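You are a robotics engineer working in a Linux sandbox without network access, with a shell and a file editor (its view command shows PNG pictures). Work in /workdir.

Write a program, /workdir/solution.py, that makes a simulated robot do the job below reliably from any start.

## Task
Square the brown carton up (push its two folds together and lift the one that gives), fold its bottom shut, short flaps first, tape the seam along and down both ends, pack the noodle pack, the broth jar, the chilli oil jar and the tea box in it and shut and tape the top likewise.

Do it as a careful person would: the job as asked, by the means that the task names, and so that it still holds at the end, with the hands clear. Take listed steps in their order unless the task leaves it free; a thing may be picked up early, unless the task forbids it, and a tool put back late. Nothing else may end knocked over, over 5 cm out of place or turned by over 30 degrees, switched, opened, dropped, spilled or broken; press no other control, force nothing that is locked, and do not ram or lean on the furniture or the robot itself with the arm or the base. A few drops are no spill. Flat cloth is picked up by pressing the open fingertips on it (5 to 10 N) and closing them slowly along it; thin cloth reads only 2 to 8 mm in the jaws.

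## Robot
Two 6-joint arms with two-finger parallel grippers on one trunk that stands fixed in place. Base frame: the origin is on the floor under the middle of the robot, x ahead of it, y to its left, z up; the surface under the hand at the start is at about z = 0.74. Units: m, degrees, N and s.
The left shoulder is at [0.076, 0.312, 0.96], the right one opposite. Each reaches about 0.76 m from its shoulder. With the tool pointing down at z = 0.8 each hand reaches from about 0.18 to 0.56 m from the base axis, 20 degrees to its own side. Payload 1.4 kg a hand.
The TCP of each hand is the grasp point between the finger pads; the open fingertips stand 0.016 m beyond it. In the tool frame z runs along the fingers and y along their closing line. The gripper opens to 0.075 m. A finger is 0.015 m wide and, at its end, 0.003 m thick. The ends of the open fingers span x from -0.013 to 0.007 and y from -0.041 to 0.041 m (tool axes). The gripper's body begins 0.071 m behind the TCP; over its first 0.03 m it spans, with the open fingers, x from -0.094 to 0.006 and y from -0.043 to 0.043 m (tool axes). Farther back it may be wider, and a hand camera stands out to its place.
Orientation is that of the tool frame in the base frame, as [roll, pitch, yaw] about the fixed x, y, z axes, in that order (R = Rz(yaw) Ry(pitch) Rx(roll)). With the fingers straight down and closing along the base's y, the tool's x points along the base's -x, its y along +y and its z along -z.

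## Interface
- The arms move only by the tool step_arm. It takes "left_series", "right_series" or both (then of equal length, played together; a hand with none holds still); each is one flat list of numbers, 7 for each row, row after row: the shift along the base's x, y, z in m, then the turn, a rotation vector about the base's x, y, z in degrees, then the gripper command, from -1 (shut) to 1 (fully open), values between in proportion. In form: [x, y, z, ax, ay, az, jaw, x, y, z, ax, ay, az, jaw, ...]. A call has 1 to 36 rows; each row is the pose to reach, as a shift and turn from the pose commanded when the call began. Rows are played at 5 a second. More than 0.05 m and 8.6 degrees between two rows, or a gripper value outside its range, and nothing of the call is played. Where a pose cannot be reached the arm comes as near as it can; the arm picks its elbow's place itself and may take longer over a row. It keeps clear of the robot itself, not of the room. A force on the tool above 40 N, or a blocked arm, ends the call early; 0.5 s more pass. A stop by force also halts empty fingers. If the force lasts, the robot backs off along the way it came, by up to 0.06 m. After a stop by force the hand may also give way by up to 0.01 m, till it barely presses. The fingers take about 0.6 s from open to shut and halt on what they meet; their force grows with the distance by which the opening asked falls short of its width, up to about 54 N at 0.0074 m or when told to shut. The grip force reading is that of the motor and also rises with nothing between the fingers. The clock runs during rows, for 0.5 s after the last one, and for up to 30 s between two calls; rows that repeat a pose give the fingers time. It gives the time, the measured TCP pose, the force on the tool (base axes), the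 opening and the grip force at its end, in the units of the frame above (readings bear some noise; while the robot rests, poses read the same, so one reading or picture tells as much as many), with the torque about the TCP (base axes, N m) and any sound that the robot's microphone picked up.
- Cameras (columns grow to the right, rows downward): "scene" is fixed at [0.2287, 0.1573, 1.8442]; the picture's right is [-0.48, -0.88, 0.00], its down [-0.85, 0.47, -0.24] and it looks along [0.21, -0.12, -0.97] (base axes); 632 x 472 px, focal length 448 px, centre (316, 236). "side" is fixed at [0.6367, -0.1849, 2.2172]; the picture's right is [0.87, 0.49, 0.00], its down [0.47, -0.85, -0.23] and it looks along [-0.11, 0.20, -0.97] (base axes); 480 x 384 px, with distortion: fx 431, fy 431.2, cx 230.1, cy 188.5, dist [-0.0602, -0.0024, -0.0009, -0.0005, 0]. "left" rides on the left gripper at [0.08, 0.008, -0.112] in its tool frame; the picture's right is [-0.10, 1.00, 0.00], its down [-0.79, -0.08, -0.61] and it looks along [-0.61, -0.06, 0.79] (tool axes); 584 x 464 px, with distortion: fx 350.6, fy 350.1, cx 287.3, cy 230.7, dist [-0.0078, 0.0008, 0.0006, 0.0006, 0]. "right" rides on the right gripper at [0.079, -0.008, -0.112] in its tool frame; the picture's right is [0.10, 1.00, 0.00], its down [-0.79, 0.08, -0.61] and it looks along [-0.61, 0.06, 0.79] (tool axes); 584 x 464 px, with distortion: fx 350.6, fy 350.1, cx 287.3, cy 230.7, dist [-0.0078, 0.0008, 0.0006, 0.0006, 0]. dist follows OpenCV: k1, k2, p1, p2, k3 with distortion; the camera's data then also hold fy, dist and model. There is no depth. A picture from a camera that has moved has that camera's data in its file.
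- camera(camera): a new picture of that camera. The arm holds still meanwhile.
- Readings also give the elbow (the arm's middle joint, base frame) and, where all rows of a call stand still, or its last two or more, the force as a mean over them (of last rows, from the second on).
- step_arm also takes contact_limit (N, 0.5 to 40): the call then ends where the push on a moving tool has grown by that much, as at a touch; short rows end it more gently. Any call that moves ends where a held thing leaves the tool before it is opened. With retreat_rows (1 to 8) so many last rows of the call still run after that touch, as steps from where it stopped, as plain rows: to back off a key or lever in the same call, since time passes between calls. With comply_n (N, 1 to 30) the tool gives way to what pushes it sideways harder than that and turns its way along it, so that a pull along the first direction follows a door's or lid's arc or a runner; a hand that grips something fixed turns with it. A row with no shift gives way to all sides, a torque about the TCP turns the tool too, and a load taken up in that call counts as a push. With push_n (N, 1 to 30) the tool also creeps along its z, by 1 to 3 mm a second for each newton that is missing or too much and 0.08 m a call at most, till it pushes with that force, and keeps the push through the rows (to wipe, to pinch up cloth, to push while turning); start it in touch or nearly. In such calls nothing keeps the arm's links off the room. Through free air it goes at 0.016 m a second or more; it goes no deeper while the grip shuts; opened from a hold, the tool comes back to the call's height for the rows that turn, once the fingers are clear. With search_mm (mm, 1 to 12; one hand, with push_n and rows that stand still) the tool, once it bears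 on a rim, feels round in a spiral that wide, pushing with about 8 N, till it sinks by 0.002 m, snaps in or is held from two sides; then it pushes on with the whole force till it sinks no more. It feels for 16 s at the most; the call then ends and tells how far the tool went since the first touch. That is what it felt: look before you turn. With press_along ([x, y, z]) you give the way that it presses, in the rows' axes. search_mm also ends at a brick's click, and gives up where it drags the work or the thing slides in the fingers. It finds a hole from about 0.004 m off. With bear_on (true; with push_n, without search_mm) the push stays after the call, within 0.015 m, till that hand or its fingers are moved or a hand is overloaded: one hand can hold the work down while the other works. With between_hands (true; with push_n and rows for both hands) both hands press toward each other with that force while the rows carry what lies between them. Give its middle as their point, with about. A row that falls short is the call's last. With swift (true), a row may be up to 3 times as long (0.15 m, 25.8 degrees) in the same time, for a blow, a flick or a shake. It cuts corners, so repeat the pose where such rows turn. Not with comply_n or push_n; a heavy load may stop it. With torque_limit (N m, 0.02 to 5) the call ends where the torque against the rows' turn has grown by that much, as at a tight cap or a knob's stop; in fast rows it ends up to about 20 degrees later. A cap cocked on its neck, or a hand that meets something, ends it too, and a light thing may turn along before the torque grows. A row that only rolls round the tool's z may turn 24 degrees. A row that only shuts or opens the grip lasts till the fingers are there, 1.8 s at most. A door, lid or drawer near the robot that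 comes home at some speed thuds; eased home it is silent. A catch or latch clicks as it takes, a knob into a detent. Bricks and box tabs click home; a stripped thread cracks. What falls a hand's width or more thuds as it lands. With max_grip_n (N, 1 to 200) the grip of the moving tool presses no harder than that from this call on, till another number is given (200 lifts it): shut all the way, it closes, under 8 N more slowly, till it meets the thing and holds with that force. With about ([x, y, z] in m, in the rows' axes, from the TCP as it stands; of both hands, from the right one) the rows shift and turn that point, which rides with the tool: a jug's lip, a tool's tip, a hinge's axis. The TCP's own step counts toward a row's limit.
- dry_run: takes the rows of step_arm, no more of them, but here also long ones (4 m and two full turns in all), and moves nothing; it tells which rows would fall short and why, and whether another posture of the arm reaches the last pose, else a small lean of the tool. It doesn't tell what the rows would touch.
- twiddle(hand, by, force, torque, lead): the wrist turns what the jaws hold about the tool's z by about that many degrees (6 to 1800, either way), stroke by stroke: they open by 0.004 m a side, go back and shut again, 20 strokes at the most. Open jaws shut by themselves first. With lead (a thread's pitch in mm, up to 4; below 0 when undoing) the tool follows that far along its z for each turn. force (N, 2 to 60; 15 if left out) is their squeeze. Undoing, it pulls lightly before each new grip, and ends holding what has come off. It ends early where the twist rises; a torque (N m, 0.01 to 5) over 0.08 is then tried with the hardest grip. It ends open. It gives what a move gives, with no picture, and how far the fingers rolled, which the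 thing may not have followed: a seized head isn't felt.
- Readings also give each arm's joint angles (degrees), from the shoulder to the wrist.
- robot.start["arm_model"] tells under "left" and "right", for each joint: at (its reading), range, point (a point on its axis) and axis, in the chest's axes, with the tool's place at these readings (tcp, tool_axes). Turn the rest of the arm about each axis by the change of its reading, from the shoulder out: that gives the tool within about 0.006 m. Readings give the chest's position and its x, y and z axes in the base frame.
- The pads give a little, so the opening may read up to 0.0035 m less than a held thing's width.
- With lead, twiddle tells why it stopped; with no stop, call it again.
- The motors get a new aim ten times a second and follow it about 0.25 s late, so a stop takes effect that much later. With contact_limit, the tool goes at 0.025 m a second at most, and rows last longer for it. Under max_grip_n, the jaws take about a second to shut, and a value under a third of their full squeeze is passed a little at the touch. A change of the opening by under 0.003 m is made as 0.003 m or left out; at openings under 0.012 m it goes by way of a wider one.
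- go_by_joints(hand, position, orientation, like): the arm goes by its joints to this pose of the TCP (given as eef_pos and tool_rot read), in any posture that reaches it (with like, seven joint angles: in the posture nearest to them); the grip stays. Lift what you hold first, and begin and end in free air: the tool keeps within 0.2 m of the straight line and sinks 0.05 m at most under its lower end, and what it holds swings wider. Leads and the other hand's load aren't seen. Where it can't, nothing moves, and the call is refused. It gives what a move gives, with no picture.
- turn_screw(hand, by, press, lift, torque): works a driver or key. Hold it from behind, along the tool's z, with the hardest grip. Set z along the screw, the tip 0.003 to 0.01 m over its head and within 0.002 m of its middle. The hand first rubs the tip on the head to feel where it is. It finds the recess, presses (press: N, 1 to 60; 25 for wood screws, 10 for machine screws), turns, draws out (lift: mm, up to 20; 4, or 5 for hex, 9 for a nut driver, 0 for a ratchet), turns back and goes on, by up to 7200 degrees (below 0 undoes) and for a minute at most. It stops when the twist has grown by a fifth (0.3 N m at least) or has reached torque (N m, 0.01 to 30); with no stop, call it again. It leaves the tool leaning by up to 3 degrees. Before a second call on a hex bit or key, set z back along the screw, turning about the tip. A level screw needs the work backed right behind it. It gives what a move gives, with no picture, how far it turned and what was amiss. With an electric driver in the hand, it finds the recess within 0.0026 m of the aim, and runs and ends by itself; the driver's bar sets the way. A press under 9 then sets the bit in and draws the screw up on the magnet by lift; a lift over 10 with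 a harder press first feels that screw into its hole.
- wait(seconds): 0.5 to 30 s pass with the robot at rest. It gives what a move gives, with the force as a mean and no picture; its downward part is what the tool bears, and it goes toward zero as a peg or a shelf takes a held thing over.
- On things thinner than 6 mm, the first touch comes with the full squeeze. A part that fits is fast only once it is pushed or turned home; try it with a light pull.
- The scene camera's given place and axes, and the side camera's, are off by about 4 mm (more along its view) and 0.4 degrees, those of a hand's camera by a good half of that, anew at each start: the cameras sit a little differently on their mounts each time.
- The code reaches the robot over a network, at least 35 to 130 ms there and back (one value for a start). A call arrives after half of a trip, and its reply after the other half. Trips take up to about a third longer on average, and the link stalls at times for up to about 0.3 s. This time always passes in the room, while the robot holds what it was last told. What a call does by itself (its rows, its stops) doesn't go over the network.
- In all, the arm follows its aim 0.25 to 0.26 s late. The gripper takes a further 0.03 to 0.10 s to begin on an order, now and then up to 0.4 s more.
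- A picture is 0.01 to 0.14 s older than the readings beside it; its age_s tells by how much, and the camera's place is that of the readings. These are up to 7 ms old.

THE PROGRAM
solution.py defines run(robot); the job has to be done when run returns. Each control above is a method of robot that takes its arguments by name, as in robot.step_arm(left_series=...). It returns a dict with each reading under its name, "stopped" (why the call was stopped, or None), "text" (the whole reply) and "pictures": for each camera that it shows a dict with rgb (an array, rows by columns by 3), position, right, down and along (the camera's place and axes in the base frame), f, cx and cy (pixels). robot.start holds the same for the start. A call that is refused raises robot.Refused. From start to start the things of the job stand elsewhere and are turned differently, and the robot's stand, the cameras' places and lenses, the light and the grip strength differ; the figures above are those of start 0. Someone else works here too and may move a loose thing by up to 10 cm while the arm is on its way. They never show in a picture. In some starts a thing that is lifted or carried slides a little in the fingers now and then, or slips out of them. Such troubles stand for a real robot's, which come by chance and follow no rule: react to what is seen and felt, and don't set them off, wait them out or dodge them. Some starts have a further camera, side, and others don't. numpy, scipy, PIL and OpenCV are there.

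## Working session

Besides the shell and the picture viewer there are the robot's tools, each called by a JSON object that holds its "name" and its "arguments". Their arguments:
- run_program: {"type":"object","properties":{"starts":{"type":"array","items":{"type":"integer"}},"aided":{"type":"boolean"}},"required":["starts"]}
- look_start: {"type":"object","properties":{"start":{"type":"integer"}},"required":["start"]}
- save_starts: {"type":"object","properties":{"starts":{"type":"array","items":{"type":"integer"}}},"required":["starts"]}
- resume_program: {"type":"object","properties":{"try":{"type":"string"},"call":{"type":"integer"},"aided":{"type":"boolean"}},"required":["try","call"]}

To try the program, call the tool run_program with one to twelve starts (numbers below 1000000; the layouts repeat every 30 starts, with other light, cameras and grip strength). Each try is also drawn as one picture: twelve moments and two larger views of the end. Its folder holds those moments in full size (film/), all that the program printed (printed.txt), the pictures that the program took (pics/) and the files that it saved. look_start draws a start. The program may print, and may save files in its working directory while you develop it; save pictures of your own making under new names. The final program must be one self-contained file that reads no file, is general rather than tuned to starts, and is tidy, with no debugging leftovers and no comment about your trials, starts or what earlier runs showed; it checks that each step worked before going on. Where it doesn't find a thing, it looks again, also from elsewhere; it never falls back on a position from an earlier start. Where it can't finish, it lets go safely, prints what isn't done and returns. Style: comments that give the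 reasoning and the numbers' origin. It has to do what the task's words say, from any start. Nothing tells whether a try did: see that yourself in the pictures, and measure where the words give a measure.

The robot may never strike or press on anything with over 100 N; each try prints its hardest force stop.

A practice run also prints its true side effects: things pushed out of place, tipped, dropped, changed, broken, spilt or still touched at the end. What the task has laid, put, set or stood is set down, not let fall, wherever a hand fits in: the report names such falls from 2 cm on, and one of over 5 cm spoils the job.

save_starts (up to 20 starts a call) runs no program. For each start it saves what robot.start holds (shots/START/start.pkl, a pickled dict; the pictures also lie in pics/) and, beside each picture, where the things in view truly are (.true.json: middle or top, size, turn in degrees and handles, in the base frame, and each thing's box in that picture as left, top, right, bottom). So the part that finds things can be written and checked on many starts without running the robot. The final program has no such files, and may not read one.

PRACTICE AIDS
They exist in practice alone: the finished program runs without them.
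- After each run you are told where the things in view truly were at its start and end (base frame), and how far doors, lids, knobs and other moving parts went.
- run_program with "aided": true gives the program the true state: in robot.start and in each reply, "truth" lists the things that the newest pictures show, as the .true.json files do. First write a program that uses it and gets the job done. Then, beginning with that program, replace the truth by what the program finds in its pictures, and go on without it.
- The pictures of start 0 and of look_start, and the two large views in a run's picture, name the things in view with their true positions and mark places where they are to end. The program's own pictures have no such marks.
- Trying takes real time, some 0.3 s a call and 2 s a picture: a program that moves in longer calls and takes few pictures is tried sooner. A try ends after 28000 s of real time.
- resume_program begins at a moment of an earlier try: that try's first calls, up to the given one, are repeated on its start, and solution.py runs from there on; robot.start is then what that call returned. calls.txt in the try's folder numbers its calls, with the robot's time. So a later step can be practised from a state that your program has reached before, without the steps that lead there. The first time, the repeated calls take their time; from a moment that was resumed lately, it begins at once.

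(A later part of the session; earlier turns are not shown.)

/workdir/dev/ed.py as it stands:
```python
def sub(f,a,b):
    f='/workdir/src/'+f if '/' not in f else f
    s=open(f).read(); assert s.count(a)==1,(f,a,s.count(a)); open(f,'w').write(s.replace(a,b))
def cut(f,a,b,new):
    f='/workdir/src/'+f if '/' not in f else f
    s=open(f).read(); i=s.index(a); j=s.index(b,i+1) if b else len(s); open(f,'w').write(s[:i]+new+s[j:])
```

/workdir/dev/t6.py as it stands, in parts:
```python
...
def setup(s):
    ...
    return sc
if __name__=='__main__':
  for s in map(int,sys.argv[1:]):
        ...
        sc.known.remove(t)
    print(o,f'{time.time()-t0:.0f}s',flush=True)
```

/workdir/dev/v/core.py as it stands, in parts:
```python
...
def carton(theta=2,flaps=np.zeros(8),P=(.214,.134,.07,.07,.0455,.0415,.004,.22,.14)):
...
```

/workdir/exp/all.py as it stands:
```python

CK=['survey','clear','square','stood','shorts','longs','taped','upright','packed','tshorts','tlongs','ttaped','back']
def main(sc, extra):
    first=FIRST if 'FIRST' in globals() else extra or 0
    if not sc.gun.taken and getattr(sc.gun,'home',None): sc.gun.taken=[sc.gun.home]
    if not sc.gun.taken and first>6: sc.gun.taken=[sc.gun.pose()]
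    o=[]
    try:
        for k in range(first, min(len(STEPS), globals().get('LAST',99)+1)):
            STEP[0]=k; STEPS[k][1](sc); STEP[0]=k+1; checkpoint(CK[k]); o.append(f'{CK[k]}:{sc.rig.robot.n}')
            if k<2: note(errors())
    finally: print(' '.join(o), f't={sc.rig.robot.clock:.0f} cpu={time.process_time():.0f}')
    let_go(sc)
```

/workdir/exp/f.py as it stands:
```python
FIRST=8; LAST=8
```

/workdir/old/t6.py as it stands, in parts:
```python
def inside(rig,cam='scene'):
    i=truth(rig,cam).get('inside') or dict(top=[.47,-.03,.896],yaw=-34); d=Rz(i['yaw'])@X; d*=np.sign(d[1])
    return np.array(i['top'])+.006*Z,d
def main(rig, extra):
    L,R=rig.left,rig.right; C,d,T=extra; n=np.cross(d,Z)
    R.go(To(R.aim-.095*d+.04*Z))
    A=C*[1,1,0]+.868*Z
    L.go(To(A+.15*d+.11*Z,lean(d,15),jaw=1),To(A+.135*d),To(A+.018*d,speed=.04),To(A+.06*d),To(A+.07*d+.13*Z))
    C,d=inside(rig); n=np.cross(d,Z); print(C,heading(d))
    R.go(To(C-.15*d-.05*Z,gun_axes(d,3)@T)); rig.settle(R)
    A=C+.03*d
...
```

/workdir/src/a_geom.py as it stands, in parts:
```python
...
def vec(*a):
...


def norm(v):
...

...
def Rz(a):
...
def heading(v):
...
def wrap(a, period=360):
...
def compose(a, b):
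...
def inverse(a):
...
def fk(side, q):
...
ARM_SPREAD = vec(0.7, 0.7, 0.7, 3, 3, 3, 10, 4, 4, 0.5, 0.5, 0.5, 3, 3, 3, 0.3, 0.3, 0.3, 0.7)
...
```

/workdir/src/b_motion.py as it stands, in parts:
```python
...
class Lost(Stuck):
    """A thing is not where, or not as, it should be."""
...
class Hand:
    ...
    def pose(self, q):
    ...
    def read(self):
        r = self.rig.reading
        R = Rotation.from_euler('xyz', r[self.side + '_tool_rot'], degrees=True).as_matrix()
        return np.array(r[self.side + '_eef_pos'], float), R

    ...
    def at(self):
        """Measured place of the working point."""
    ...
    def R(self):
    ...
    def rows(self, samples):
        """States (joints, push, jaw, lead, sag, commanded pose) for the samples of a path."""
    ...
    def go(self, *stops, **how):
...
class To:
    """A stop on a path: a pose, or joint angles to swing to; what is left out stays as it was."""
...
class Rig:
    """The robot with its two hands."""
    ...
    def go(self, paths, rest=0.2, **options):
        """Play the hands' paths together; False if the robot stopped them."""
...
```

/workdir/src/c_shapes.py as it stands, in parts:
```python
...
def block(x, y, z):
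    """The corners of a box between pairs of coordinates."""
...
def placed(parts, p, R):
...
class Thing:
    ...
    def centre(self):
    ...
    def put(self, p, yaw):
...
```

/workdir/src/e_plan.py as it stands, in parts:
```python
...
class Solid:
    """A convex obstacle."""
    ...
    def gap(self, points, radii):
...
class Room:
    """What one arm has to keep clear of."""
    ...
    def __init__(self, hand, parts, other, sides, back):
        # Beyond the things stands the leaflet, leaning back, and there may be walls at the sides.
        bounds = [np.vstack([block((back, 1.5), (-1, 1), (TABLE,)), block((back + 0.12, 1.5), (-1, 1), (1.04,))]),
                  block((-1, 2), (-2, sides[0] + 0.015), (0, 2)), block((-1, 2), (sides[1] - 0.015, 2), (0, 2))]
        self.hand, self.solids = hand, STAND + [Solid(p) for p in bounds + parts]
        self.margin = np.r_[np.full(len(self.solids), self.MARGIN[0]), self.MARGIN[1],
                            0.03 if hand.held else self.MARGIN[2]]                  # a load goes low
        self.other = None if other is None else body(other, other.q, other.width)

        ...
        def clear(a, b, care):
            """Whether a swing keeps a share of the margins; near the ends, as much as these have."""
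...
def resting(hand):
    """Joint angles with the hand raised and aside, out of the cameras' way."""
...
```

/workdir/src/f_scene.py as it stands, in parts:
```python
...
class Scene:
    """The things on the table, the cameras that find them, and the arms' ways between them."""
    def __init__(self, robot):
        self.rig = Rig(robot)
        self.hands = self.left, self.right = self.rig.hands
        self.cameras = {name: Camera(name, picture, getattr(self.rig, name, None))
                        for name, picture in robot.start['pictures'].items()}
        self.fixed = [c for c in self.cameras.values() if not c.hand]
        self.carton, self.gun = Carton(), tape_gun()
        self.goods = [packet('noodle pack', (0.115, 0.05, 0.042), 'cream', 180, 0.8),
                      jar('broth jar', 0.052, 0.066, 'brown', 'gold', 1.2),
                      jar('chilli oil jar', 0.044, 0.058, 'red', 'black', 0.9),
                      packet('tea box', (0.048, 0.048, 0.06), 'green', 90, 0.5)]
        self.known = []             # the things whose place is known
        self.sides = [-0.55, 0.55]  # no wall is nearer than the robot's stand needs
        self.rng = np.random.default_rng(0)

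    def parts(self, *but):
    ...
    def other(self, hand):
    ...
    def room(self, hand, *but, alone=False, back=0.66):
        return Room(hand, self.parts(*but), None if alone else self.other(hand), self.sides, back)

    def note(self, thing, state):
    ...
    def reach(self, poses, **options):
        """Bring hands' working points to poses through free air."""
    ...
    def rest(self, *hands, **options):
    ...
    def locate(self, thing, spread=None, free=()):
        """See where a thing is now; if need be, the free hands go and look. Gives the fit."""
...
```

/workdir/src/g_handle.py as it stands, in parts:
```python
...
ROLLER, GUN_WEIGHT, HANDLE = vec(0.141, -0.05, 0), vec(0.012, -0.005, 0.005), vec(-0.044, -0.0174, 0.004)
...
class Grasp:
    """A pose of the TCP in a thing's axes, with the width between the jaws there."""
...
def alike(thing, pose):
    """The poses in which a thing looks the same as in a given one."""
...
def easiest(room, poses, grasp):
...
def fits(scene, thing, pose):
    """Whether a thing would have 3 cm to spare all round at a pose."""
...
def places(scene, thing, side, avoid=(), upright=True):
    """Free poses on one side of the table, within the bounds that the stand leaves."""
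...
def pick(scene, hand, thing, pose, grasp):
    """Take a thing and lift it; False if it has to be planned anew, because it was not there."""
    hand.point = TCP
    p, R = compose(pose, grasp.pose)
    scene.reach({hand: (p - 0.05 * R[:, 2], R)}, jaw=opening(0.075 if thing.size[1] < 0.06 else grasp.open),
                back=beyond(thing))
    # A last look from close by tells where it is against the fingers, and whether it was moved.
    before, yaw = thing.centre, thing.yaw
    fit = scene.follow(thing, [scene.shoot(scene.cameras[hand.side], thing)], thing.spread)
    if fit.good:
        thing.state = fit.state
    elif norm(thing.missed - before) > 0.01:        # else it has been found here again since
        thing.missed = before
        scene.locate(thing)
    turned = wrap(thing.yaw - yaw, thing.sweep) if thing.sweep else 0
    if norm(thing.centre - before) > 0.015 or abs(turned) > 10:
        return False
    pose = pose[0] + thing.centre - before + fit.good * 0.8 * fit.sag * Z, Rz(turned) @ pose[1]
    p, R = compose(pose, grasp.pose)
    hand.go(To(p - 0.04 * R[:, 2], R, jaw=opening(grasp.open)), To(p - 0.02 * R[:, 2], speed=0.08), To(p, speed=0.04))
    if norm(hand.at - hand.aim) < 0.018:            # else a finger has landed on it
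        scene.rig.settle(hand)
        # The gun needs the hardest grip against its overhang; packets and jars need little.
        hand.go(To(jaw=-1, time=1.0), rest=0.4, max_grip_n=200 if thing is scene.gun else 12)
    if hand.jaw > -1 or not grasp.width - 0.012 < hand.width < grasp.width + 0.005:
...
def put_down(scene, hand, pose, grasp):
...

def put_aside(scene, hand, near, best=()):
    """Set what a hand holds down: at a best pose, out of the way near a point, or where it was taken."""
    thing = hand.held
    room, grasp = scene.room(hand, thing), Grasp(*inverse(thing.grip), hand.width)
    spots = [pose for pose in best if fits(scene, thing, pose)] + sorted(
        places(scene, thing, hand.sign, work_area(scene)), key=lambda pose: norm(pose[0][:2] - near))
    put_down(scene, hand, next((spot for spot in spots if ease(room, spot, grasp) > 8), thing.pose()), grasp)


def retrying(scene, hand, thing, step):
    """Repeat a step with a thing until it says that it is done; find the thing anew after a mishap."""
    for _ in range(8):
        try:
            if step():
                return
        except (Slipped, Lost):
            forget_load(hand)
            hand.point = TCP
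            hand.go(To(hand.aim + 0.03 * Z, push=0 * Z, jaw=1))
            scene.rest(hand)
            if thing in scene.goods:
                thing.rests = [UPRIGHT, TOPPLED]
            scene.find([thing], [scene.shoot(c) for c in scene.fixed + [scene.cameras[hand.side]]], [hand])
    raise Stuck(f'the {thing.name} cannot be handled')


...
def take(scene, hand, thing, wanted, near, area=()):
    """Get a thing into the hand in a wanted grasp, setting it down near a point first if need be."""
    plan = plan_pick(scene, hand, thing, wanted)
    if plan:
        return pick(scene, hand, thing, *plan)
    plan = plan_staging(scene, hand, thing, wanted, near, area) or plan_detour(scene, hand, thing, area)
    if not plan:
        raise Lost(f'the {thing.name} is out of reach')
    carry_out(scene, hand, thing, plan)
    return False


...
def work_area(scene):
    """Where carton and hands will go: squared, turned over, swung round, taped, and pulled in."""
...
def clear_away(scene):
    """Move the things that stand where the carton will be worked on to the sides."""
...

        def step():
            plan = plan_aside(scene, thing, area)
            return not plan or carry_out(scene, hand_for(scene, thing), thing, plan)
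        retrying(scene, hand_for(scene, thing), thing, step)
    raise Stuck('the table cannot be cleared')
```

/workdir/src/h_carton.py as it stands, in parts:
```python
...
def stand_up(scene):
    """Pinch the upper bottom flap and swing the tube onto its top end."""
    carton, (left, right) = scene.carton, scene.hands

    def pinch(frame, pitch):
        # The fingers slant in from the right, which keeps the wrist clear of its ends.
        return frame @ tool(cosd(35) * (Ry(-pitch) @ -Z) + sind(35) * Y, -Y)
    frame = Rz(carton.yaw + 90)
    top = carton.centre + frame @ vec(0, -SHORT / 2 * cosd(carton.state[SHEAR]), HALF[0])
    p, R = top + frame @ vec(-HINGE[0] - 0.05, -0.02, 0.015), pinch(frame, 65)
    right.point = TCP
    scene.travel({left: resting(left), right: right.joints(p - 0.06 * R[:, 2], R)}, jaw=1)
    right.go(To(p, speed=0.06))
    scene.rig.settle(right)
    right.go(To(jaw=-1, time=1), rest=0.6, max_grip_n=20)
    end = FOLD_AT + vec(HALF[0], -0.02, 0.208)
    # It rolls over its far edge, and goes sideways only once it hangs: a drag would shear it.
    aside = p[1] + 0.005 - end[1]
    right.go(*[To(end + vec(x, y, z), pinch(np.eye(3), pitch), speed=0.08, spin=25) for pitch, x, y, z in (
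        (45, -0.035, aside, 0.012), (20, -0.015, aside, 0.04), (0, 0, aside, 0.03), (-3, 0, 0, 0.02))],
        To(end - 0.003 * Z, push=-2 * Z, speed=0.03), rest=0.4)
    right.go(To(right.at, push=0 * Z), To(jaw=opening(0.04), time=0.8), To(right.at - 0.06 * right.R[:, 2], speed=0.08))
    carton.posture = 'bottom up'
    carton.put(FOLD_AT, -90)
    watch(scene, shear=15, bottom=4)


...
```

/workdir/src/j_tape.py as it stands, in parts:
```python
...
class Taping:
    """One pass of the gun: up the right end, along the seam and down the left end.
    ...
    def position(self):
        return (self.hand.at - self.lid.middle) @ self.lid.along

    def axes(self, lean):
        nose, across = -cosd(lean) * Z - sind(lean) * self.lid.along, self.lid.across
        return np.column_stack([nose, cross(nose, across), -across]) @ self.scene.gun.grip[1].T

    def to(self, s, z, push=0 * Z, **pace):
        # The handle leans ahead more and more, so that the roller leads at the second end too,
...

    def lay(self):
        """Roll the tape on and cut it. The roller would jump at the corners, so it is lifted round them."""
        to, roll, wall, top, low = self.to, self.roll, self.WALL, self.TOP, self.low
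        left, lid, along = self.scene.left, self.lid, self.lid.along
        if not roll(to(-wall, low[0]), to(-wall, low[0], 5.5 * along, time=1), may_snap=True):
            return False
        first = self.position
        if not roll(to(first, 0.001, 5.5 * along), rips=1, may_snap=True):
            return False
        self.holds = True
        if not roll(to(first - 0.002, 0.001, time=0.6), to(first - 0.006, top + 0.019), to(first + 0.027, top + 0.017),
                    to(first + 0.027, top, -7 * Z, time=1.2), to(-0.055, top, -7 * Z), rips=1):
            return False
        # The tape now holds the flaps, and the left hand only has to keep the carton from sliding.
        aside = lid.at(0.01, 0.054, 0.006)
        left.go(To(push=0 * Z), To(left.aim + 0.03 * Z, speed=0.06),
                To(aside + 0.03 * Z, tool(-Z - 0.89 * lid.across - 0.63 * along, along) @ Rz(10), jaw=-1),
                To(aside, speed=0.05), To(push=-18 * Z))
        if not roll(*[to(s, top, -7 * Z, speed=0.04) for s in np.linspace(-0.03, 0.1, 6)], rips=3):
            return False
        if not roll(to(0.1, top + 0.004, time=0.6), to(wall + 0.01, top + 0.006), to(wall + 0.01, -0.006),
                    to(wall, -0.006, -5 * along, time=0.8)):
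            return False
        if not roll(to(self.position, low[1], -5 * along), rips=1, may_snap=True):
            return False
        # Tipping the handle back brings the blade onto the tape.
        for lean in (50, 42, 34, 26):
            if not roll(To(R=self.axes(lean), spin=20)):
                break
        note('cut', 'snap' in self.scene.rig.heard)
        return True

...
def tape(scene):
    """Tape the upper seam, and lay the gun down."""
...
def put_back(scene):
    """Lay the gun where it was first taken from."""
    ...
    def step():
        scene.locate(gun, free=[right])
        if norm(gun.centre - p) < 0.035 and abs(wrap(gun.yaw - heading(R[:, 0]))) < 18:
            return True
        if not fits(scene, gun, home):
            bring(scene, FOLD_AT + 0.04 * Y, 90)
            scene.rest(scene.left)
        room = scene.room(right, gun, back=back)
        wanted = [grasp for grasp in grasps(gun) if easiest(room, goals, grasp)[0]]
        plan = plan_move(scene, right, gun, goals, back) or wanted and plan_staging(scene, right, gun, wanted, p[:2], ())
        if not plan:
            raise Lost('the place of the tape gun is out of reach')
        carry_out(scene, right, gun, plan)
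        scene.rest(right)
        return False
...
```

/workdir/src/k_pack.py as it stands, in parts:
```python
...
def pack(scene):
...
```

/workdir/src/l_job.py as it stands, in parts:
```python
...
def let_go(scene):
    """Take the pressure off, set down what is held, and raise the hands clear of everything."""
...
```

```bash
cd /workdir && cp -r src old/src_090 && cat > /tmp/e1.py <<'E'
exec(open('/workdir/dev/ed.py').read())
# 1. the far corner
sub('j_tape.py','''        return (self.hand.at - self.lid.middle) @ self.lid.along

''','''        return (self.hand.at - self.lid.middle) @ self.lid.along

    @property
    def height(self):
        return self.hand.at[2] - self.lid.middle[2]

''')
sub('j_tape.py','''    def lay(self):
''','''    def round_corner(self, far):
        """Bring the roller over the far edge and onto the wall; whether it has got there."""
        to, roll, past = self.to, self.roll, far + 0.01
        for _ in range(4):
            if not roll(to(past, self.TOP + 0.006)):
                return False
            # The tape's drag holds it back, so it is led on until it is clear of the edge.
            if self.position > far + 0.002:
                if not roll(to(past, -0.006)):
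                    return False
                if self.height < 0.003:
                    return roll(to(far, -0.006, -5 * self.lid.along, time=0.8)) and self.position > far - 0.01
            past += max(0.005, far + 0.007 - self.position)
        return False

    def lay(self):
''')
cut('j_tape.py','''        if not roll(*[to(s, top, -7 * Z, speed=0.04)''','''        # Tipping the handle''','''        if not roll(*[to(s, top, -7 * Z, speed=0.04) for s in np.linspace(-0.03, 0.1, 6)], to(0.1, top + 0.004, time=0.6), rips=3):
            return False
        # The first end, as it was felt, tells where the second is to the arm.
        if not self.round_corner(np.clip(first + 2 * wall, wall - 0.008, wall + 0.008)):
            return False
        if not roll(to(self.position, low[1], -5 * along), rips=1, may_snap=True) or self.height > -0.025:
            return False
''')
# 2. walls
sub('e_plan.py','''block((-1, 2), (-2, sides[0] + 0.015), (0, 2)), block((-1, 2), (sides[1] - 0.015, 2), (0, 2))]''','''block((-1, 2), (-2, sides[0]), (0, 2)), block((-1, 2), (sides[1], 2), (0, 2))]''')
sub('f_scene.py','''        self.rng = np''','''        self.caution = 0.015        # what the arms keep from there besides their margins
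        self.rng = np''')
sub('f_scene.py','''        return Room(hand, self.parts(*but), None if alone else self.other(hand), self.sides, back)
''','''        sides = self.sides + vec(1, -1) * self.caution
        return Room(hand, self.parts(*but), None if alone else self.other(hand), sides, back)

    def out_of_reach(self, what):
        """The error for when no move can be planned; the next plan may come nearer to the sides."""
        self.caution = max(0.0, self.caution - 0.0075)
        return Lost(f'{what} is out of reach')
''')
sub('g_handle.py',"raise Lost(f'the {thing.name} is out of reach')","raise scene.out_of_reach('the ' + thing.name)")
sub('j_tape.py',"raise Lost('the place of the tape gun is out of reach')","raise scene.out_of_reach('the place of the tape gun')")
# 3. put_aside
cut('g_handle.py','def put_aside(','def retrying(','''def put_aside(scene, hand, near, best=()):
    """Set what a hand holds down: at a best pose, out of the way near a point, or where there is room."""
    thing = hand.held
    room, grasp = scene.room(hand, thing), Grasp(*inverse(thing.grip), hand.width)

    def spots():
        for poses, area in ((best, work_area(scene)), (thing.taken[-1:], ())):
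            yield from (pose for pose in poses if fits(scene, thing, pose))
            yield from sorted(places(scene, thing, hand.sign, area), key=lambda pose: norm(pose[0][:2] - near))
    found = (pose for spot in spots() for merit, pose in [easiest(room, alike(thing, spot), grasp)] if merit > 8)
    put_down(scene, hand, next(found, thing.taken[-1]), grasp)


''')
# 4. the handle's parallel edges
sub('g_handle.py','''    if fit.good:
        thing.state = fit.state
    elif''','''    if fit.good:
        if thing is scene.gun and fit.doubt[:2].max() > 2:
            # Only the handle's parallel edges show, and they do not tell where along it the hand is.
            axis = thing.pose()[1][:2, 0]
            slide = (fit.state - thing.state)[:2] @ axis
            fit.state[:2] -= (abs(slide) < 30) * (slide - np.clip(slide, -4, 4)) * axis
        thing.state = fit.state
    elif''')
sub('j_tape.py','''    def step():
        scene.locate(gun, free=[right])
        if norm(gun.centre - p) < 0.035 and abs(wrap(gun.yaw - heading(R[:, 0]))) < 18:
            return True
''','''    def at_home():
        return norm(gun.centre - p) < 0.035 and abs(wrap(gun.yaw - heading(R[:, 0]))) < 18

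    def step():
        if at_home():
            scene.locate(gun, free=[right])
            if at_home():
                return True
''')
E
python3 /tmp/e1.py && python3 - <<'E'
import re
s=open('/workdir/src/dev.py').read(); print(s)
E
```

```text
# ---- development only
import pickle, sys, os, time, io
np.set_printoptions(precision=3, suppress=True, linewidth=200)
QUIET=['out of reach','leant']
class Spy:
    """Logs every call; counts calls so that checkpoints can be resumed."""
    def __init__(s, robot, n0=0):
        s._r = robot; s.start = robot.start; s.Refused = robot.Refused; s.n = n0; s.log = []; s.truth = robot.start.get('truth', []); s.clock = 0; s.rd=robot.start; s.known={}
    def __getattr__(s, name):
        f = getattr(s._r, name)
        def call(**k):
            r = f(**k); s.n += 1; s.truth = r.get('truth', []); s.clock = r.get('clock', s.clock)
            if r['stopped']: (note if 'held thing left' in r['stopped'] else print)(f'  ({s.n}) STOP', r['stopped'][:110])
            if 'thud' in r['text']: print(f'  ({s.n}) thud')
            for line in r['text'].split('\n'):
                if any(w in line for w in QUIET): print(f'  ({s.n})', line.replace('approached as far as the arm can','')[:170])
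            e = {a: b for a, b in r.items() if a not in ('pictures',)}
            if name == 'camera':
                p = r['pictures'][k['camera']]
                cv2.imwrite(f"c{s.n:04d}_{k['camera']}.jpg", p['rgb'][:, :, ::-1], [1, 97, cv2.IMWRITE_JPEG_SAMPLING_FACTOR, 0x111111])
                e['cam'] = {a: b for a, b in p.items() if a != 'rgb'}; e['scene']=freeze(SCENE[0])
            s.known.update({t['name']:t for t in s.truth})
            s.log.append((s.n, name, k, e))
            return r
        return call
    def dump(s):
        pickle.dump(s.log, open('log.pkl', 'wb'))
SCENE=[None]; STEP=[0]
def freeze(sc):
    T=[sc.carton,sc.gun]+sc.goods
    return pickle.dumps(dict(hands={h.side:{k:(v if k!='held' else v and v.name) for k,v in h.__dict__.items() if k!='rig'} for h in sc.hands},
        cams={n:{k:v for k,v in c.__dict__.items() if k!='hand'} for n,c in sc.cameras.items()},
        things={t.name:{k:v for k,v in t.__dict__.items() if k not in('shape','colours','dots','size','weight','period','spread')} for t in T}, known=[t.name for t in sc.known],
        reading={k:v for k,v in sc.rig.reading.items() if k not in('pictures','truth','text','arm_model')}, extra={k:v for k,v in sc.__dict__.items() if k=='sides'}))
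def thaw(spy,b):
    d=pickle.loads(b); spy.start={**d['reading'],**spy.start,'pictures':{}}; sc=Scene(spy); T={t.name:t for t in [sc.carton,sc.gun]+sc.goods}
    for h in sc.hands: h.__dict__.update(d['hands'][h.side]); h.held=T.get(h.held)
    for n,c in d['cams'].items():
        k=Camera.__new__(Camera); k.__dict__.update(c); k.hand=getattr(sc.rig,n,None); sc.cameras[n]=k
        if k.hand: k.error=k.hand.error
    sc.fixed=[c for c in sc.cameras.values() if not c.hand]
    for n,t in d['things'].items(): T[n].__dict__.update(t)
    sc.known=[T[n] for n in d['known']]; sc.__dict__.update(d['extra'])
    if not d['extra'] and sc.gun.state is not None: sc.sides[0]=min(-.55,np.vstack(placed(sc.gun.shape,*(sc.gun.taken[0] if sc.gun.taken else sc.gun.pose())))[:,1].min()-.07)
    return sc
def checkpoint(name, extra=None):
    sc=SCENE[0]; pickle.dump((sc.rig.robot.n, freeze(sc), STEP[0]), open(f'ck_{name}.pkl', 'wb'))
    note(f'== {name} call {sc.rig.robot.n} t={sc.rig.robot.clock:.0f} cpu={time.process_time():.0f}')
def begin(robot):
    ck=None
    if 'RESUME' in globals():
        key=lambda r:np.r_[r['left_eef_pos'],r['right_eef_pos']]; C=[pickle.loads(bytes.fromhex(x)) for x in RESUME]
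        ck=min(C,key=lambda c:norm(key(pickle.loads(c[1])['reading'])-key(robot.start))) if 'left_eef_pos' in robot.start else C[0]
    spy = Spy(robot, ck[0] if ck else 0)
    SCENE[0]=thaw(spy,ck[1]) if ck else Scene(spy)
    return SCENE[0], (ck[2] if ck else None)
def truth(cam=None):
    r=SCENE[0].rig.robot
    if cam: r.camera(camera=cam)
    return {t['name'].replace('brown carton ', ''): t for t in r.truth}
def nshow(*a): show(*a,print=note)
def show(tag, *hands, print=print):
    sc=SCENE[0]; o = f'({sc.rig.robot.n}) {tag}'
    for h in hands or sc.hands:
        o += f" |{h.side[0]} {np.round(h.at, 3)} e{np.round((h.at - h.aim) * 1000).astype(int)} F{np.round(h.force, 1)}"
        if h.width > 0.001 and h.jaw < opening(h.width) - 0.03: o += f' w{h.width}'
    print(o)
def flaps():
    t=truth(); return ' '.join(f"{''.join(w[0] for w in k.split())}={v['now']:.0f}" for k,v in sorted(t.items()) if 'now' in v and abs(v['now'])>2.5)
def errors(*things):
    sc=SCENE[0]; K=sc.rig.robot.known; o=''
    for t in things or sc.known:
        tr=K.get({'tape gun':'red tape gun','carton':'brown carton inside'}.get(t.name,t.name))
        if not tr: o+=f' {t.name[:3]} ?'; continue
        c=np.array(tr.get('centre',tr.get('top')))
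        if t is sc.carton and t.posture=='lying': u=Rz(tr['yaw'])@X; c=c+.039*cross(Z,u)+.07*cosd(t.state[SHEAR])*u
        o+=f" {t.name[:3]} {np.round(t.state[:2]-1000*c[:2]).astype(int)}"+(f"{wrap(t.yaw-tr['yaw'],t.period):.0f}" if t.period else '')
    return o
SLACK=[]
_j=Hand.joints
def _joints(self,p,R):
    SLACK.append((round(slack(self.solve(p-R@self.point,R))),self.side[0],self.rig.robot.n)); return _j(self,p,R)
Hand.joints=_joints
def slacks(lim=3):
    o={}
    for s,h,n in SLACK:
        if s<lim: o[(n,h)]=min(s,o.get((n,h),99))
    if o: print('slack',' '.join(f'{n}{h}:{s}' for (n,h),s in o.items()))
def run(robot):
    sc, extra = begin(robot)
    try: main(sc, extra)
    except Exception as e:
        import traceback; print(f'({sc.rig.robot.n})',repr(e)[:200],' '.join(f'{f.name}:{f.lineno}' for f in traceback.extract_tb(e.__traceback__)[2:]))
    finally: sc.rig.robot.dump(); slacks()
def cstate():
    sc=SCENE[0]; c=sc.carton; r=sc.rig.robot; t={k.replace('brown carton ',''):v for k,v in r.known.items()}; n=truth()
    o=f'({r.n}) {c.posture} {np.round(c.state).astype(int).tolist()}'
    for k,v in n.items():
        if 'wall' in k and 'now' in v: o+=f" shear {180-v['now'] if 'back' in k else v['now']:.0f}"; break
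    i=n.get('inside')
    if i: o+=f" in {i['top']} {i['yaw']}"
    return o+' '+' '.join(f"{''.join(w[0] for w in k.split()[:2])}={v['now']:.0f}" for k,v in sorted(n.items()) if 'flap' in k and abs(v['now'])>2.5)
_w=globals().get('watch')
def watch(sc,**k):
    f=_w(sc,**k); note(cstate(),f'sup {f.support:.2f} n{f.count} d{np.round(f.doubt[:4],1)}'); return f
def note(*a):
    print(*a,file=open('notes.txt','a'))

def gunerr():
    sc=SCENE[0]; t=truth().get('red tape gun'); g=sc.gun
    if t is None or g.grip is None: return 'gun -'
    p,G=compose(sc.right.tcp,g.grip); a,n=seam(sc.carton); e=np.array(t['centre'])-p; hd=np.array(t['handles'][0])-np.array(t['centre'])
    m=G@vec(-.0934,-.0182,0)
    i=truth().get('inside'); ro=f" roller {1000*(np.array(t['centre'])+G@ROLLER-1.4*(hd-m)-(i['top'] if i else sc.carton.centre))@n:.0f}"
    return f"gun e(s,l,z) {np.round(1000*vec(e@a,e@n,e[2])).astype(int)}{ro} handle {np.round(1000*vec((hd-m)@a,(hd-m)@n,(hd-m)[2])).astype(int)} tilt {t['tilt']}"
def itemerr(h):
    t=truth().get(h.held.name)
    return '-' if t is None else f"e{np.round(1000*(vec(*t['centre'])-compose(h.tcp,h.held.grip)[0]))} tilt {t['tilt']}"
def packed():
    sc=SCENE[0]; t=truth('scene'); K=sc.rig.robot.known; i=K['brown carton inside']; a=Rz(wrap(i['yaw']-90,180)+90)@X; n=cross(a,Z); o=f"{i['top']} {i['yaw']}"
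    for g in sc.goods:
        if g not in sc.known and g.name in t: d=vec(*t[g.name]['centre'])-i['top']; o+=f" | {g.name[:3]} {d@a*1e3:.0f},{d@n*1e3:.0f},{d[2]*1e3:.0f} tilt {t[g.name]['tilt']}"+(f" yaw {wrap(t[g.name]['yaw']-i['yaw'],g.period):.0f}" if g.period else '')
    return o
```

```bash
cd /workdir && cat dev/lib.py | head -40; grep -n "ARM_SPREAD" src/a_geom.py | head -3; grep -n "^def bring" -A45 src/i_fold.py src/h_carton.py | cut -d- -f3- | head -70; cat mk
```

```text
import glob,pickle,json,sys,time
for _f in sorted(glob.glob('/workdir/src/[a-z]_*.py')): exec(compile(open(_f).read(),_f,'exec'))
np.set_printoptions(precision=3, suppress=True, linewidth=200)
class Fake:
    def __init__(s,start): s.start=start
def shot(s):
    d=pickle.load(open(f'/workdir/shots/{s}/start.pkl','rb')); T={}
    for f in glob.glob(f'/workdir/shots/{s}/pics/*.true.json'):
        for t in json.load(open(f))['things']: T[t['name']]=t
    return d,T
def draw(v,rgb,things=(),k=1,reach=.004):
    im=cv2.resize((255*(rgb[:,:,::-1]/255.)**.7).astype(np.uint8),None,fx=k,fy=k,interpolation=cv2.INTER_CUBIC); h=cv2.resize(v.hidden,None,fx=k,fy=k,interpolation=0)>0; im[h]=im[h]*.7+(70,0,0)
    for t in things:
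        for p in v.outline(t)[1]: cv2.circle(im,tuple(np.round((p+.5)*k-.5).astype(int).tolist()),1,(0,255,0),-1)
        for p in v.match(t,t.state,reach)[1]: im[int((p[1]+.5)*k),int((p[0]+.5)*k)]=(0,0,255)
    return im
def sheet(ims,c,name='m'):
    H=max(i.shape[0] for i in ims);W=max(i.shape[1] for i in ims)
    ims=[np.pad(i,((0,H-i.shape[0]),(0,W-i.shape[1]),(0,0))) for i in ims]
    while len(ims)%c: ims.append(ims[0]*0)
    cv2.imwrite(f'/workdir/dev/img/{name}.png',np.vstack([np.hstack(ims[i:i+c]) for i in range(0,len(ims),c)]))
_d=open('/workdir/src/dev.py').read(); exec(_d[_d.index('def freeze'):_d.index('def checkpoint')])
def logof(run): return pickle.load(open(glob.glob(f'/workdir/runs/{run}')[0]+'/log.pkl','rb'))
def ckof(run,name):
    n,b,x=pickle.load(open(f'/workdir/runs/{run}/ck_{name}.pkl','rb')); return thaw(Fake({}),b)
def replay(run,n,cal=None):
    """scene as it was when picture n was taken, the view, the rgb and the truth"""
    e=[e for k,name,a,e in logof(run) if k==n][0]; f=glob.glob(f'/workdir/runs/{run}/c{n:04d}_*.jpg')[0]; name=f.split('_')[-1][:-4]
    sc=thaw(Fake({}),e['scene']); rgb=cv2.imread(f)[:,:,::-1]
    if cal:
        for k,c in sc.cameras.items(): c.error[:]=cal.cameras[k].error; c.white=cal.cameras[k].white
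    c=sc.cameras[name]; v=View(c,sc.hands,c.joints(e['cam']) if c.hand else None).develop(rgb)
    return sc,v,rgb,{t['name']:t for t in e.get('truth',[])}
def pics(run): return [k for k,name,a,e in logof(run) if name=='camera']
def crop(v,im,t,r,K,size=230):
    r=int(v.scale(t.centre)*r); c=v.pixels(t.centre).astype(int)
    return cv2.resize(np.pad(im,((r*K,r*K),(r*K,r*K),(0,0)))[c[1]*K:(c[1]+2*r)*K,c[0]*K:(c[0]+2*r)*K],(size,size),interpolation=cv2.INTER_AREA)
177:ARM_SPREAD = vec(0.7, 0.7, 0.7, 3, 3, 3, 10, 4, 4, 0.5, 0.5, 0.5, 3, 3, 3, 0.3, 0.3, 0.3, 0.7)
src/h_carton.py:207:def bring(scene, place, yaw, leeway=1):
    """Slide the standing carton until it is seen at a place, with its seam at a heading."""
    carton = scene.carton
    for tolerance in (leeway, 1, 1.3, 1.6):
        watch(scene)
        twist = yaw - heading(seam(carton)[0])
        if norm(level(carton.centre - place)) < 0.02 * tolerance and abs(twist) < 4.5 * tolerance:
            return
        cage(scene, place, yaw + np.clip(twist / 2, -2, 2))        # it trails the hands by 0 to 4 degrees
    raise Stuck('the carton cannot be brought into place')


def quarter_turn(scene):
    """Clasp the carton by its end walls, lift it, roll the wrists and set it on its next face.

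    The tips have friction only within 15 degrees of square to the wall. So flat, the hands clear
    the table for a quarter of a turn.
    """
    carton, rig = scene.carton, scene.rig
    along, across = seam(carton)
    lying = carton.posture == 'lying'
    # Near its centre of weight, and just high enough for the hands' bodies.
    offset = 0.014 * across + 0.016 * Z if lying else -0.02 * Z
    start = carton.centre + offset
    end = level(FOLD_AT, TABLE + (HINGE[0] if lying else HALF[0])) + turn(-90 * along) @ offset

    def clasp(hand, share, z, roll, gap=0.0):
        out = hand.sign * unit(along + share * (Y - along))
        return (level(start + share * (end - start), z) + (HALF[1] + 0.002 + gap) * out,
                leaning(out, np.interp(z, (start[2], 0.86), (78, 81)), Ry(roll) @ -X), -7.5 * out)
    scene.left.point = scene.right.point = TIP
    scene.reach({h: clasp(h, 0, start[2], 90, 0.03)[:2] for h in scene.hands}, jaw=-1)
    rig.go({h: [To(clasp(h, 0, start[2], 90)[0], speed=0.04), To(*clasp(h, 0, start[2], 90))] for h in scene.hands}, rest=0.4)
    # Its corners sweep 0.12 m round the tips.
    way = ((0.1, 0.875, 88), (0.5, 0.885, 45), (1, 0.86, 0), (1, end[2] - 0.003, -3))
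    rig.go({h: [To(*clasp(h, *stop), speed=0.05, spin=30) for stop in way] for h in scene.hands}, rest=0.4)
    back_off(scene, {h: 0.04 * h.sign * Y + 0.01 * Z for h in scene.hands})
    carton.posture = 'upright' if lying else 'lying'
    carton.put(FOLD_AT, -90)


def is_open(scene):
    """Whether a fingertip goes into the carton from above; it looks much alike on each of its faces."""
    hand, corners = scene.left, np.vstack(scene.carton.parts())
    hand.point, middle = TIP, level(corners.max(0) + corners.min(0), 2 * TABLE) / 2
    scene.reach({hand: (middle + 0.19 * Z, from_above(hand, middle))}, jaw=-1)
#!/usr/bin/env python3
# mk experiment.py [run_prefix checkpoint]  -> solution.py (library + dev helpers + experiment); all starts of that run are embedded
import sys,glob,pickle
parts=sorted(glob.glob('/workdir/src/[a-y]_*.py'))+['/workdir/src/dev.py']+['/workdir/exp/'+f for f in sys.argv[1].split(',')]
s=''.join(open(f).read() for f in parts); R=[]
for run,ck in zip(sys.argv[2::2],sys.argv[3::2]):
    if ck[0]=='@':
        e=[e for k,name,a,e in pickle.load(open(glob.glob(f'/workdir/runs/{run}*/log.pkl')[0],'rb')) if k==int(ck[1:])][0]
        R.append(pickle.dumps((int(ck[1:]),e['scene'],None)).hex())
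    for f in sorted(glob.glob(f'/workdir/runs/{run}*/ck_{ck}.pkl')):
        b=open(f,'rb').read(); R.append(b.hex()); print('resume',f.split('/')[-2],pickle.loads(b)[0])
if R: s+=f'\nRESUME={R!r}\n'
compile(s,'solution.py','exec'); open('/workdir/solution.py','w').write(s)
```

```bash
cd /workdir && cat > dev/mc.py <<'E'
exec(open('/workdir/dev/t6.py').read().split("if __name__")[0])
# kinematic Monte-Carlo of all pick-and-place planning: mc.py seed move starts...
import types
def note(*a): pass
nshow=note; checkpoint=note; cstate=gunerr=packed=lambda:''; itemerr=lambda h:''
W={}; LOG=[]
def play(self,rows,**o):
    for h,r in rows.items():
        h.q,h.push,h.jaw,h.lead,h.sag,h.cmd=r[-1]; p,R=fk(h.side,h.q)
        self.reading[h.side+'_eef_pos']=p; self.reading[h.side+'_tool_rot']=Rotation.from_matrix(R).as_euler('xyz',degrees=True)
        self.reading[h.side+'_width']=max(W.get(h.side,0),(h.jaw+1)*.0375)
    return True
Rig.play=play; Rig.settle=lambda *a,**k:None
Scene.shoot=lambda *a,**k:None; Scene.gauge=lambda *a:None; Scene.find=lambda *a:LOG.append('LOST')
def follow(sc,t,v,s): return types.SimpleNamespace(good=True,state=t.state+RNG.normal(size=3)*vec(2,2,1*bool(t.sweep)),sag=0,doubt=np.zeros(3))
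Scene.follow=follow
def locate(sc,t,*a,**k): t.state=t.state+np.r_[RNG.normal(size=2)*3,np.zeros(len(t.state)-2)]
Scene.locate=locate
_pick=pick
def pick(sc,h,t,pose,g):
    W[h.side]=g.width; LOG.append(f'{t.name[:2]}{np.degrees(np.arccos(-compose(pose,g.pose)[1][2,2])):.0f}'); return _pick(sc,h,t,pose,g)
_rel=release
def release(sc,h,pose,w):
    t=h.held; _rel(sc,h,pose,w); LOG[-1]+=f'>{1000*pose[0][0]:.0f},{1000*pose[0][1]:.0f}'
def bring(sc,place,yaw,leeway=1): sc.rest(); sc.carton.put(place+np.r_[RNG.normal(size=2)*.007,0],yaw-180+RNG.normal()*2)
watch=lambda *a,**k:None; taped_share=lambda s:1; in_slot=lambda *a:True
def trun(self):
    sc,h=self.scene,self.hand; h.point=compose(sc.gun.grip,(ROLLER,np.eye(3)))[0]; s=self.to(-self.WALL-.025,self.low[0]); sc.reach({h:(s.p,s.R)})
    s=self.to(self.WALL+.025,.05); h.go(To(h.aim+.09*Z),s); self.holds=True; return True
Taping.run=trun
def one(s,move):
    sc=setup(s); sc.rig.reading=dict(sc.rig.reading,stopped=None); c=sc.carton
    for h in sc.hands:
        h.error[:]=RNG.normal(size=len(ARM_SPREAD))*ARM_SPREAD*.7; h.q=resting(h); play(sc.rig,{h:[(h.q,0*Z,1,np.zeros(6),np.zeros(6),fk(h.side,h.q))]})
    for t in [sc.gun]+sc.goods: sc.note(t,t.state+RNG.normal(size=3)*vec(3,3,1.5*bool(t.sweep)))
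    if move:
        t=([sc.gun]+sc.goods)[RNG.integers(5)]
        for _ in range(200):
            a=RNG.uniform(0,360); d=RNG.uniform(.04,.1)*(Rz(a)@X); pose=t.pose()[0]+d,Rz(RNG.uniform(-25,25))@t.pose()[1]; P=placed([t.dots],*pose)[0]
            if all(Solid(p).gap(P,0)>.015 for p in sc.parts(t)) and P[:,0].min()>.25 and P[:,1].min()>sc.sides[0]+.03 and P[:,1].max()<sc.sides[1]-.03 and norm(pose[0][:2]-vec(.06,.3*np.sign(pose[0][1])))<max(.6,norm(t.centre[:2]-vec(.06,.3*np.sign(t.centre[1])))): t.put(pose[0],heading(pose[1][:,0])); LOG.append(f'moved {t.name[:2]} {t.state.round()}'); break
    try:
        clear_away(sc); LOG.append('|')
        c.posture='bottom up'; c.state=np.r_[350,0,-90,90,90,90,90,90,0,0,0,0.]; tape(sc); LOG.append('|')
        c.posture='upright'; pack(sc); LOG.append('|'); c.state[8:]=90; tape(sc); LOG.append('|'); put_back(sc); let_go(sc); return 'ok'
    except Stuck as e: return f'FAIL {e} gun {sc.gun.state.round()}'
for s in map(int,sys.argv[3:]):
    RNG=np.random.default_rng([int(sys.argv[1]),s]); LOG.clear(); W.clear(); t0=time.time()
    r=one(s,int(sys.argv[2])); print(s,sys.argv[1],r,' '.join(LOG),f'{time.time()-t0:.0f}s',flush=True)
E
timeout 500 python3 dev/mc.py 0 0 8 & timeout 500 python3 dev/mc.py 0 0 0; wait
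```

```text
Traceback (most recent call last):
  File "/workdir/dev/mc.py", line 48, in <module>
    r=one(s,int(sys.argv[2])); print(s,sys.argv[1],r,' '.join(LOG),f'{time.time()-t0:.0f}s',flush=True)
  File "/workdir/dev/mc.py", line 44, in one
    c.posture='upright'; pack(sc); LOG.append('|'); c.state[8:]=90; tape(sc); LOG.append('|'); put_back(sc); let_go(sc); return 'ok'
                                                                                                             ~~~~~~^^^^
  File "/workdir/src/l_job.py", line 22, in let_go
    failures = (Stuck, scene.rig.robot.Refused)
                       ^^^^^^^^^^^^^^^^^^^^^^^
AttributeError: 'Fake' object has no attribute 'Refused'
Traceback (most recent call last):
  File "/workdir/dev/mc.py", line 48, in <module>
    r=one(s,int(sys.argv[2])); print(s,sys.argv[1],r,' '.join(LOG),f'{time.time()-t0:.0f}s',flush=True)
  File "/workdir/dev/mc.py", line 44, in one
    c.posture='upright'; pack(sc); LOG.append('|'); c.state[8:]=90; tape(sc); LOG.append('|'); put_back(sc); let_go(sc); return 'ok'
                                                                                                             ~~~~~~^^^^
  File "/workdir/src/l_job.py", line 22, in let_go
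    failures = (Stuck, scene.rig.robot.Refused)
                       ^^^^^^^^^^^^^^^^^^^^^^^
AttributeError: 'Fake' object has no attribute 'Refused'
```

```bash
cd /workdir && sed -i "s/^W={}; LOG=\[\]/W={}; LOG=[]; Fake.Refused=ZeroDivisionError/" dev/mc.py && export OMP_NUM_THREADS=1 OPENBLAS_NUM_THREADS=1 && (nohup sh -c 'for k in 0 1; do python3 dev/mc.py $k 0 $(seq 0 29); done' > /tmp/mc_a.txt 2>&1 &) ; (nohup sh -c 'for k in 2 3; do python3 dev/mc.py $k 1 $(seq 0 29); done' > /tmp/mc_b.txt 2>&1 &) ; echo "FIRST=11; LAST=12" > exp/f.py; ./mk all.py,f.py 090_start153 tlongs 090_start151 tlongs
```

```text
resume 090_start153 711
resume 090_start151 630
```

{"name": "resume_program", "arguments": {"try": "090_start153", "call": 711, "aided": true}}

```text
start 153: the program ran to its end; ended at 2054 s after 422 calls; force stops 0; side effects: none; picture: runs/091_start153/film.png
truly, at the start (base frame, m): brown carton middle [0.527, 0.05, 0.742], turned -95.0 degrees; noodle pack middle [0.467, 0.253, 0.761], turned -17.0 degrees; brown carton inside top [0.488, 0.054, 0.813], turned -95.0 degrees; broth jar middle [0.461, -0.228, 0.773], turned 58.0 degrees; chilli oil jar middle [0.689, -0.001, 0.769], turned 162.0 degrees; tea box middle [0.668, 0.295, 0.77], turned -159.0 degrees; brown carton back bottom flap middle [0.435, -0.083, 0.751], turned to 0.0 degrees (shut 90.0, open 0.0); brown carton left bottom flap middle [0.453, 0.097, 0.748], turned to 0.0 degrees (shut 90.0, open 0.0); brown carton back wall middle [0.516, -0.089, 0.751], turned to 178.0 degrees (shut 90.0, open 0.0); brown carton right wall middle [0.513, -0.129, 0.744], turned to 2.0 degrees (shut 90.0, open 0.0); brown carton front bottom flap middle [0.446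, 0.057, 0.742], turned to 0.0 degrees (shut 90.0, open 0.0); brown carton left wall middle [0.53, 0.09, 0.748], turned to 2.0 degrees (shut 90.0, open 0.0); brown carton back top flap middle [0.597, -0.095, 0.751], turned to 0.0 degrees (shut 90.0, open 0.0); brown carton right top flap middle [0.59, -0.135, 0.744], turned to -0.0 degrees (shut 90.0, open 0.0); brown carton left top flap middle [0.607, 0.084, 0.748], turned to 0.0 degrees (shut 90.0, open 0.0); brown carton front top flap middle [0.608, 0.044, 0.742], turned to 0.0 degrees (shut 90.0, open 0.0)
truly, at the end (base frame, m): brown carton middle [0.523, 0.021, 0.787], turned -32.0 degrees; red tape gun middle [0.342, -0.351, 0.769], turned -108.0 degrees; brown carton back wall middle [0.453, -0.104, 0.787], turned to 92.5 degrees (shut 90.0, open 0.0); brown carton back top flap middle [0.471, -0.074, 0.833], turned to 90.3 degrees (shut 90.0, open 0.0); brown carton right top flap middle [0.552, -0.083, 0.829], turned to 90.0 degrees (shut 90.0, open 0.0); brown carton left top flap middle [0.424, 0.0, 0.829], turned to 90.0 degrees (shut 90.0, open 0.0); brown carton right wall middle [0.583, -0.101, 0.787], turned to 87.5 degrees (shut 90.0, open 0.0); brown carton left bottom flap middle [0.424, 0.0, 0.745], turned to 89.7 degrees (shut 90.0, open 0.0); brown carton left wall middle [0.393, 0.017, 0.787], turned to 87.5 degrees (shut 90.0, open 0.0); brown carton front top flap middle [0.504, -0.009, 0.833], turned to 90.3 degrees (shut 90.0, open 0.0); brown carton front bottom flap middle [0.504, -0.009, 0.742], turned to 90.0 degrees (shut 90.0, open 0.0)
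truly, parts that move: brown carton back bottom flap turns from 90 (shut) to 0 (open) degrees: 0 at the start, -14.8 to 91 on the way, 90 at the end; brown carton left bottom flap turns from 90 (shut) to 0 (open) degrees: 0 at the start, 0 to 162.9 on the way, 89.7 at the end; brown carton back wall turns from 90 (shut) to 0 (open) degrees: 178 at the start, 45 to 178 on the way, 92.5 at the end; brown carton right wall turns from 90 (shut) to 0 (open) degrees: 2 at the start, 2 to 135 on the way, 87.5 at the end; brown carton front bottom flap turns from 90 (shut) to 0 (open) degrees: 0 at the start, 0 to 91 on the way, 90 at the end; brown carton left wall turns from 90 (shut) to 0 (open) degrees: 2 at the start, 2 to 135 on the way, 87.5 at the end; brown carton back top flap turns from 90 (shut) to 0 (open) degrees: 0 at the start, -3.1 to 90.3 on the way, 90.3 at the end; brown carton right top flap turns from 90 (shut) to 0 (open) degrees: -0 at the start, -0 to 104.6 on the way, 90 at the end
 t=2053 cpu=35
(1133) Stuck('the tape gun cannot be handled') tape:2628 retrying:1791
```

{"name": "resume_program", "arguments": {"try": "090_start151", "call": 630, "aided": true}}

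```text
start 151: the program ran to its end; ended at 1387 s after 94 calls; force stops 0; side effects: none; picture: runs/092_start151/film.png
truly, at the start (base frame, m): brown carton middle [0.444, 0.194, 0.742], turned 22.0 degrees; noodle pack middle [0.727, 0.392, 0.761], turned 137.0 degrees; brown carton inside top [0.459, 0.157, 0.813], turned 22.0 degrees; broth jar middle [0.602, -0.006, 0.773], turned -91.0 degrees; chilli oil jar middle [0.483, -0.045, 0.769], turned -54.0 degrees; tea box middle [0.422, 0.391, 0.77], turned 138.0 degrees; brown carton left top flap middle [0.378, 0.25, 0.748], turned to 0.0 degrees (shut 90.0, open 0.0); brown carton front top flap middle [0.413, 0.269, 0.742], turned to 0.0 degrees (shut 90.0, open 0.0); brown carton left wall middle [0.407, 0.179, 0.748], turned to 2.0 degrees (shut 90.0, open 0.0); red tape gun middle [0.438, -0.26, 0.769], turned 15.0 degrees; brown carton left bottom flap middle [0.436, 0.107, 0.748], turned to 0.0 degrees (shut 90.0, open 0.0); brown carton front bottom flap middle [0.475, 0.118, 0.742], turned to 0.0 degrees (shut 90.0, open 0.0); brown carton back top flap middle [0.543, 0.322, 0.751], turned to 0.0 degrees (shut 90.0, open 0.0); brown carton back wall middle [0.574, 0.246, 0.751], turned to 178.0 degrees (shut 90.0, open 0.0); brown carton back bottom flap middle [0.604, 0.171, 0.751], turned to 0.0 degrees (shut 90.0, open 0.0)
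truly, at the end (base frame, m): brown carton middle [0.516, 0.024, 0.787], turned -32.0 degrees; red tape gun middle [0.443, -0.253, 0.769], turned 17.0 degrees; brown carton back wall middle [0.434, -0.094, 0.787], turned to 87.6 degrees (shut 90.0, open 0.0); brown carton back top flap middle [0.453, -0.064, 0.833], turned to 90.3 degrees (shut 90.0, open 0.0); brown carton left wall middle [0.38, 0.025, 0.787], turned to 92.4 degrees (shut 90.0, open 0.0)
truly, parts that move: brown carton left top flap turns from 90 (shut) to 0 (open) degrees: 0 at the start, 0 to 106.6 on the way, 90 at the end; brown carton front top flap turns from 90 (shut) to 0 (open) degrees: 0 at the start, -0.2 to 90.3 on the way, 90.3 at the end; brown carton left wall turns from 90 (shut) to 0 (open) degrees: 2 at the start, 2 to 135 on the way, 92.4 at the end; brown carton left bottom flap turns from 90 (shut) to 0 (open) degrees: 0 at the start, 0 to 162.8 on the way, 89.7 at the end; brown carton front bottom flap turns from 90 (shut) to 0 (open) degrees: 0 at the start, 0 to 90.6 on the way, 90 at the end; brown carton back top flap turns from 90 (shut) to 0 (open) degrees: 0 at the start, -0.3 to 90.3 on the way, 90.3 at the end; brown carton back wall turns from 90 (shut) to 0 (open) degrees: 178 at the start, 45 to 178 on the way, 87.6 at the end; brown carton back bottom flap turns from 90 (shut) to 0 (open) degrees: 0 at the start, -13.5 to 91 on the way, 90 at the end
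ttaped:702 back:722 t=1382 cpu=10
```

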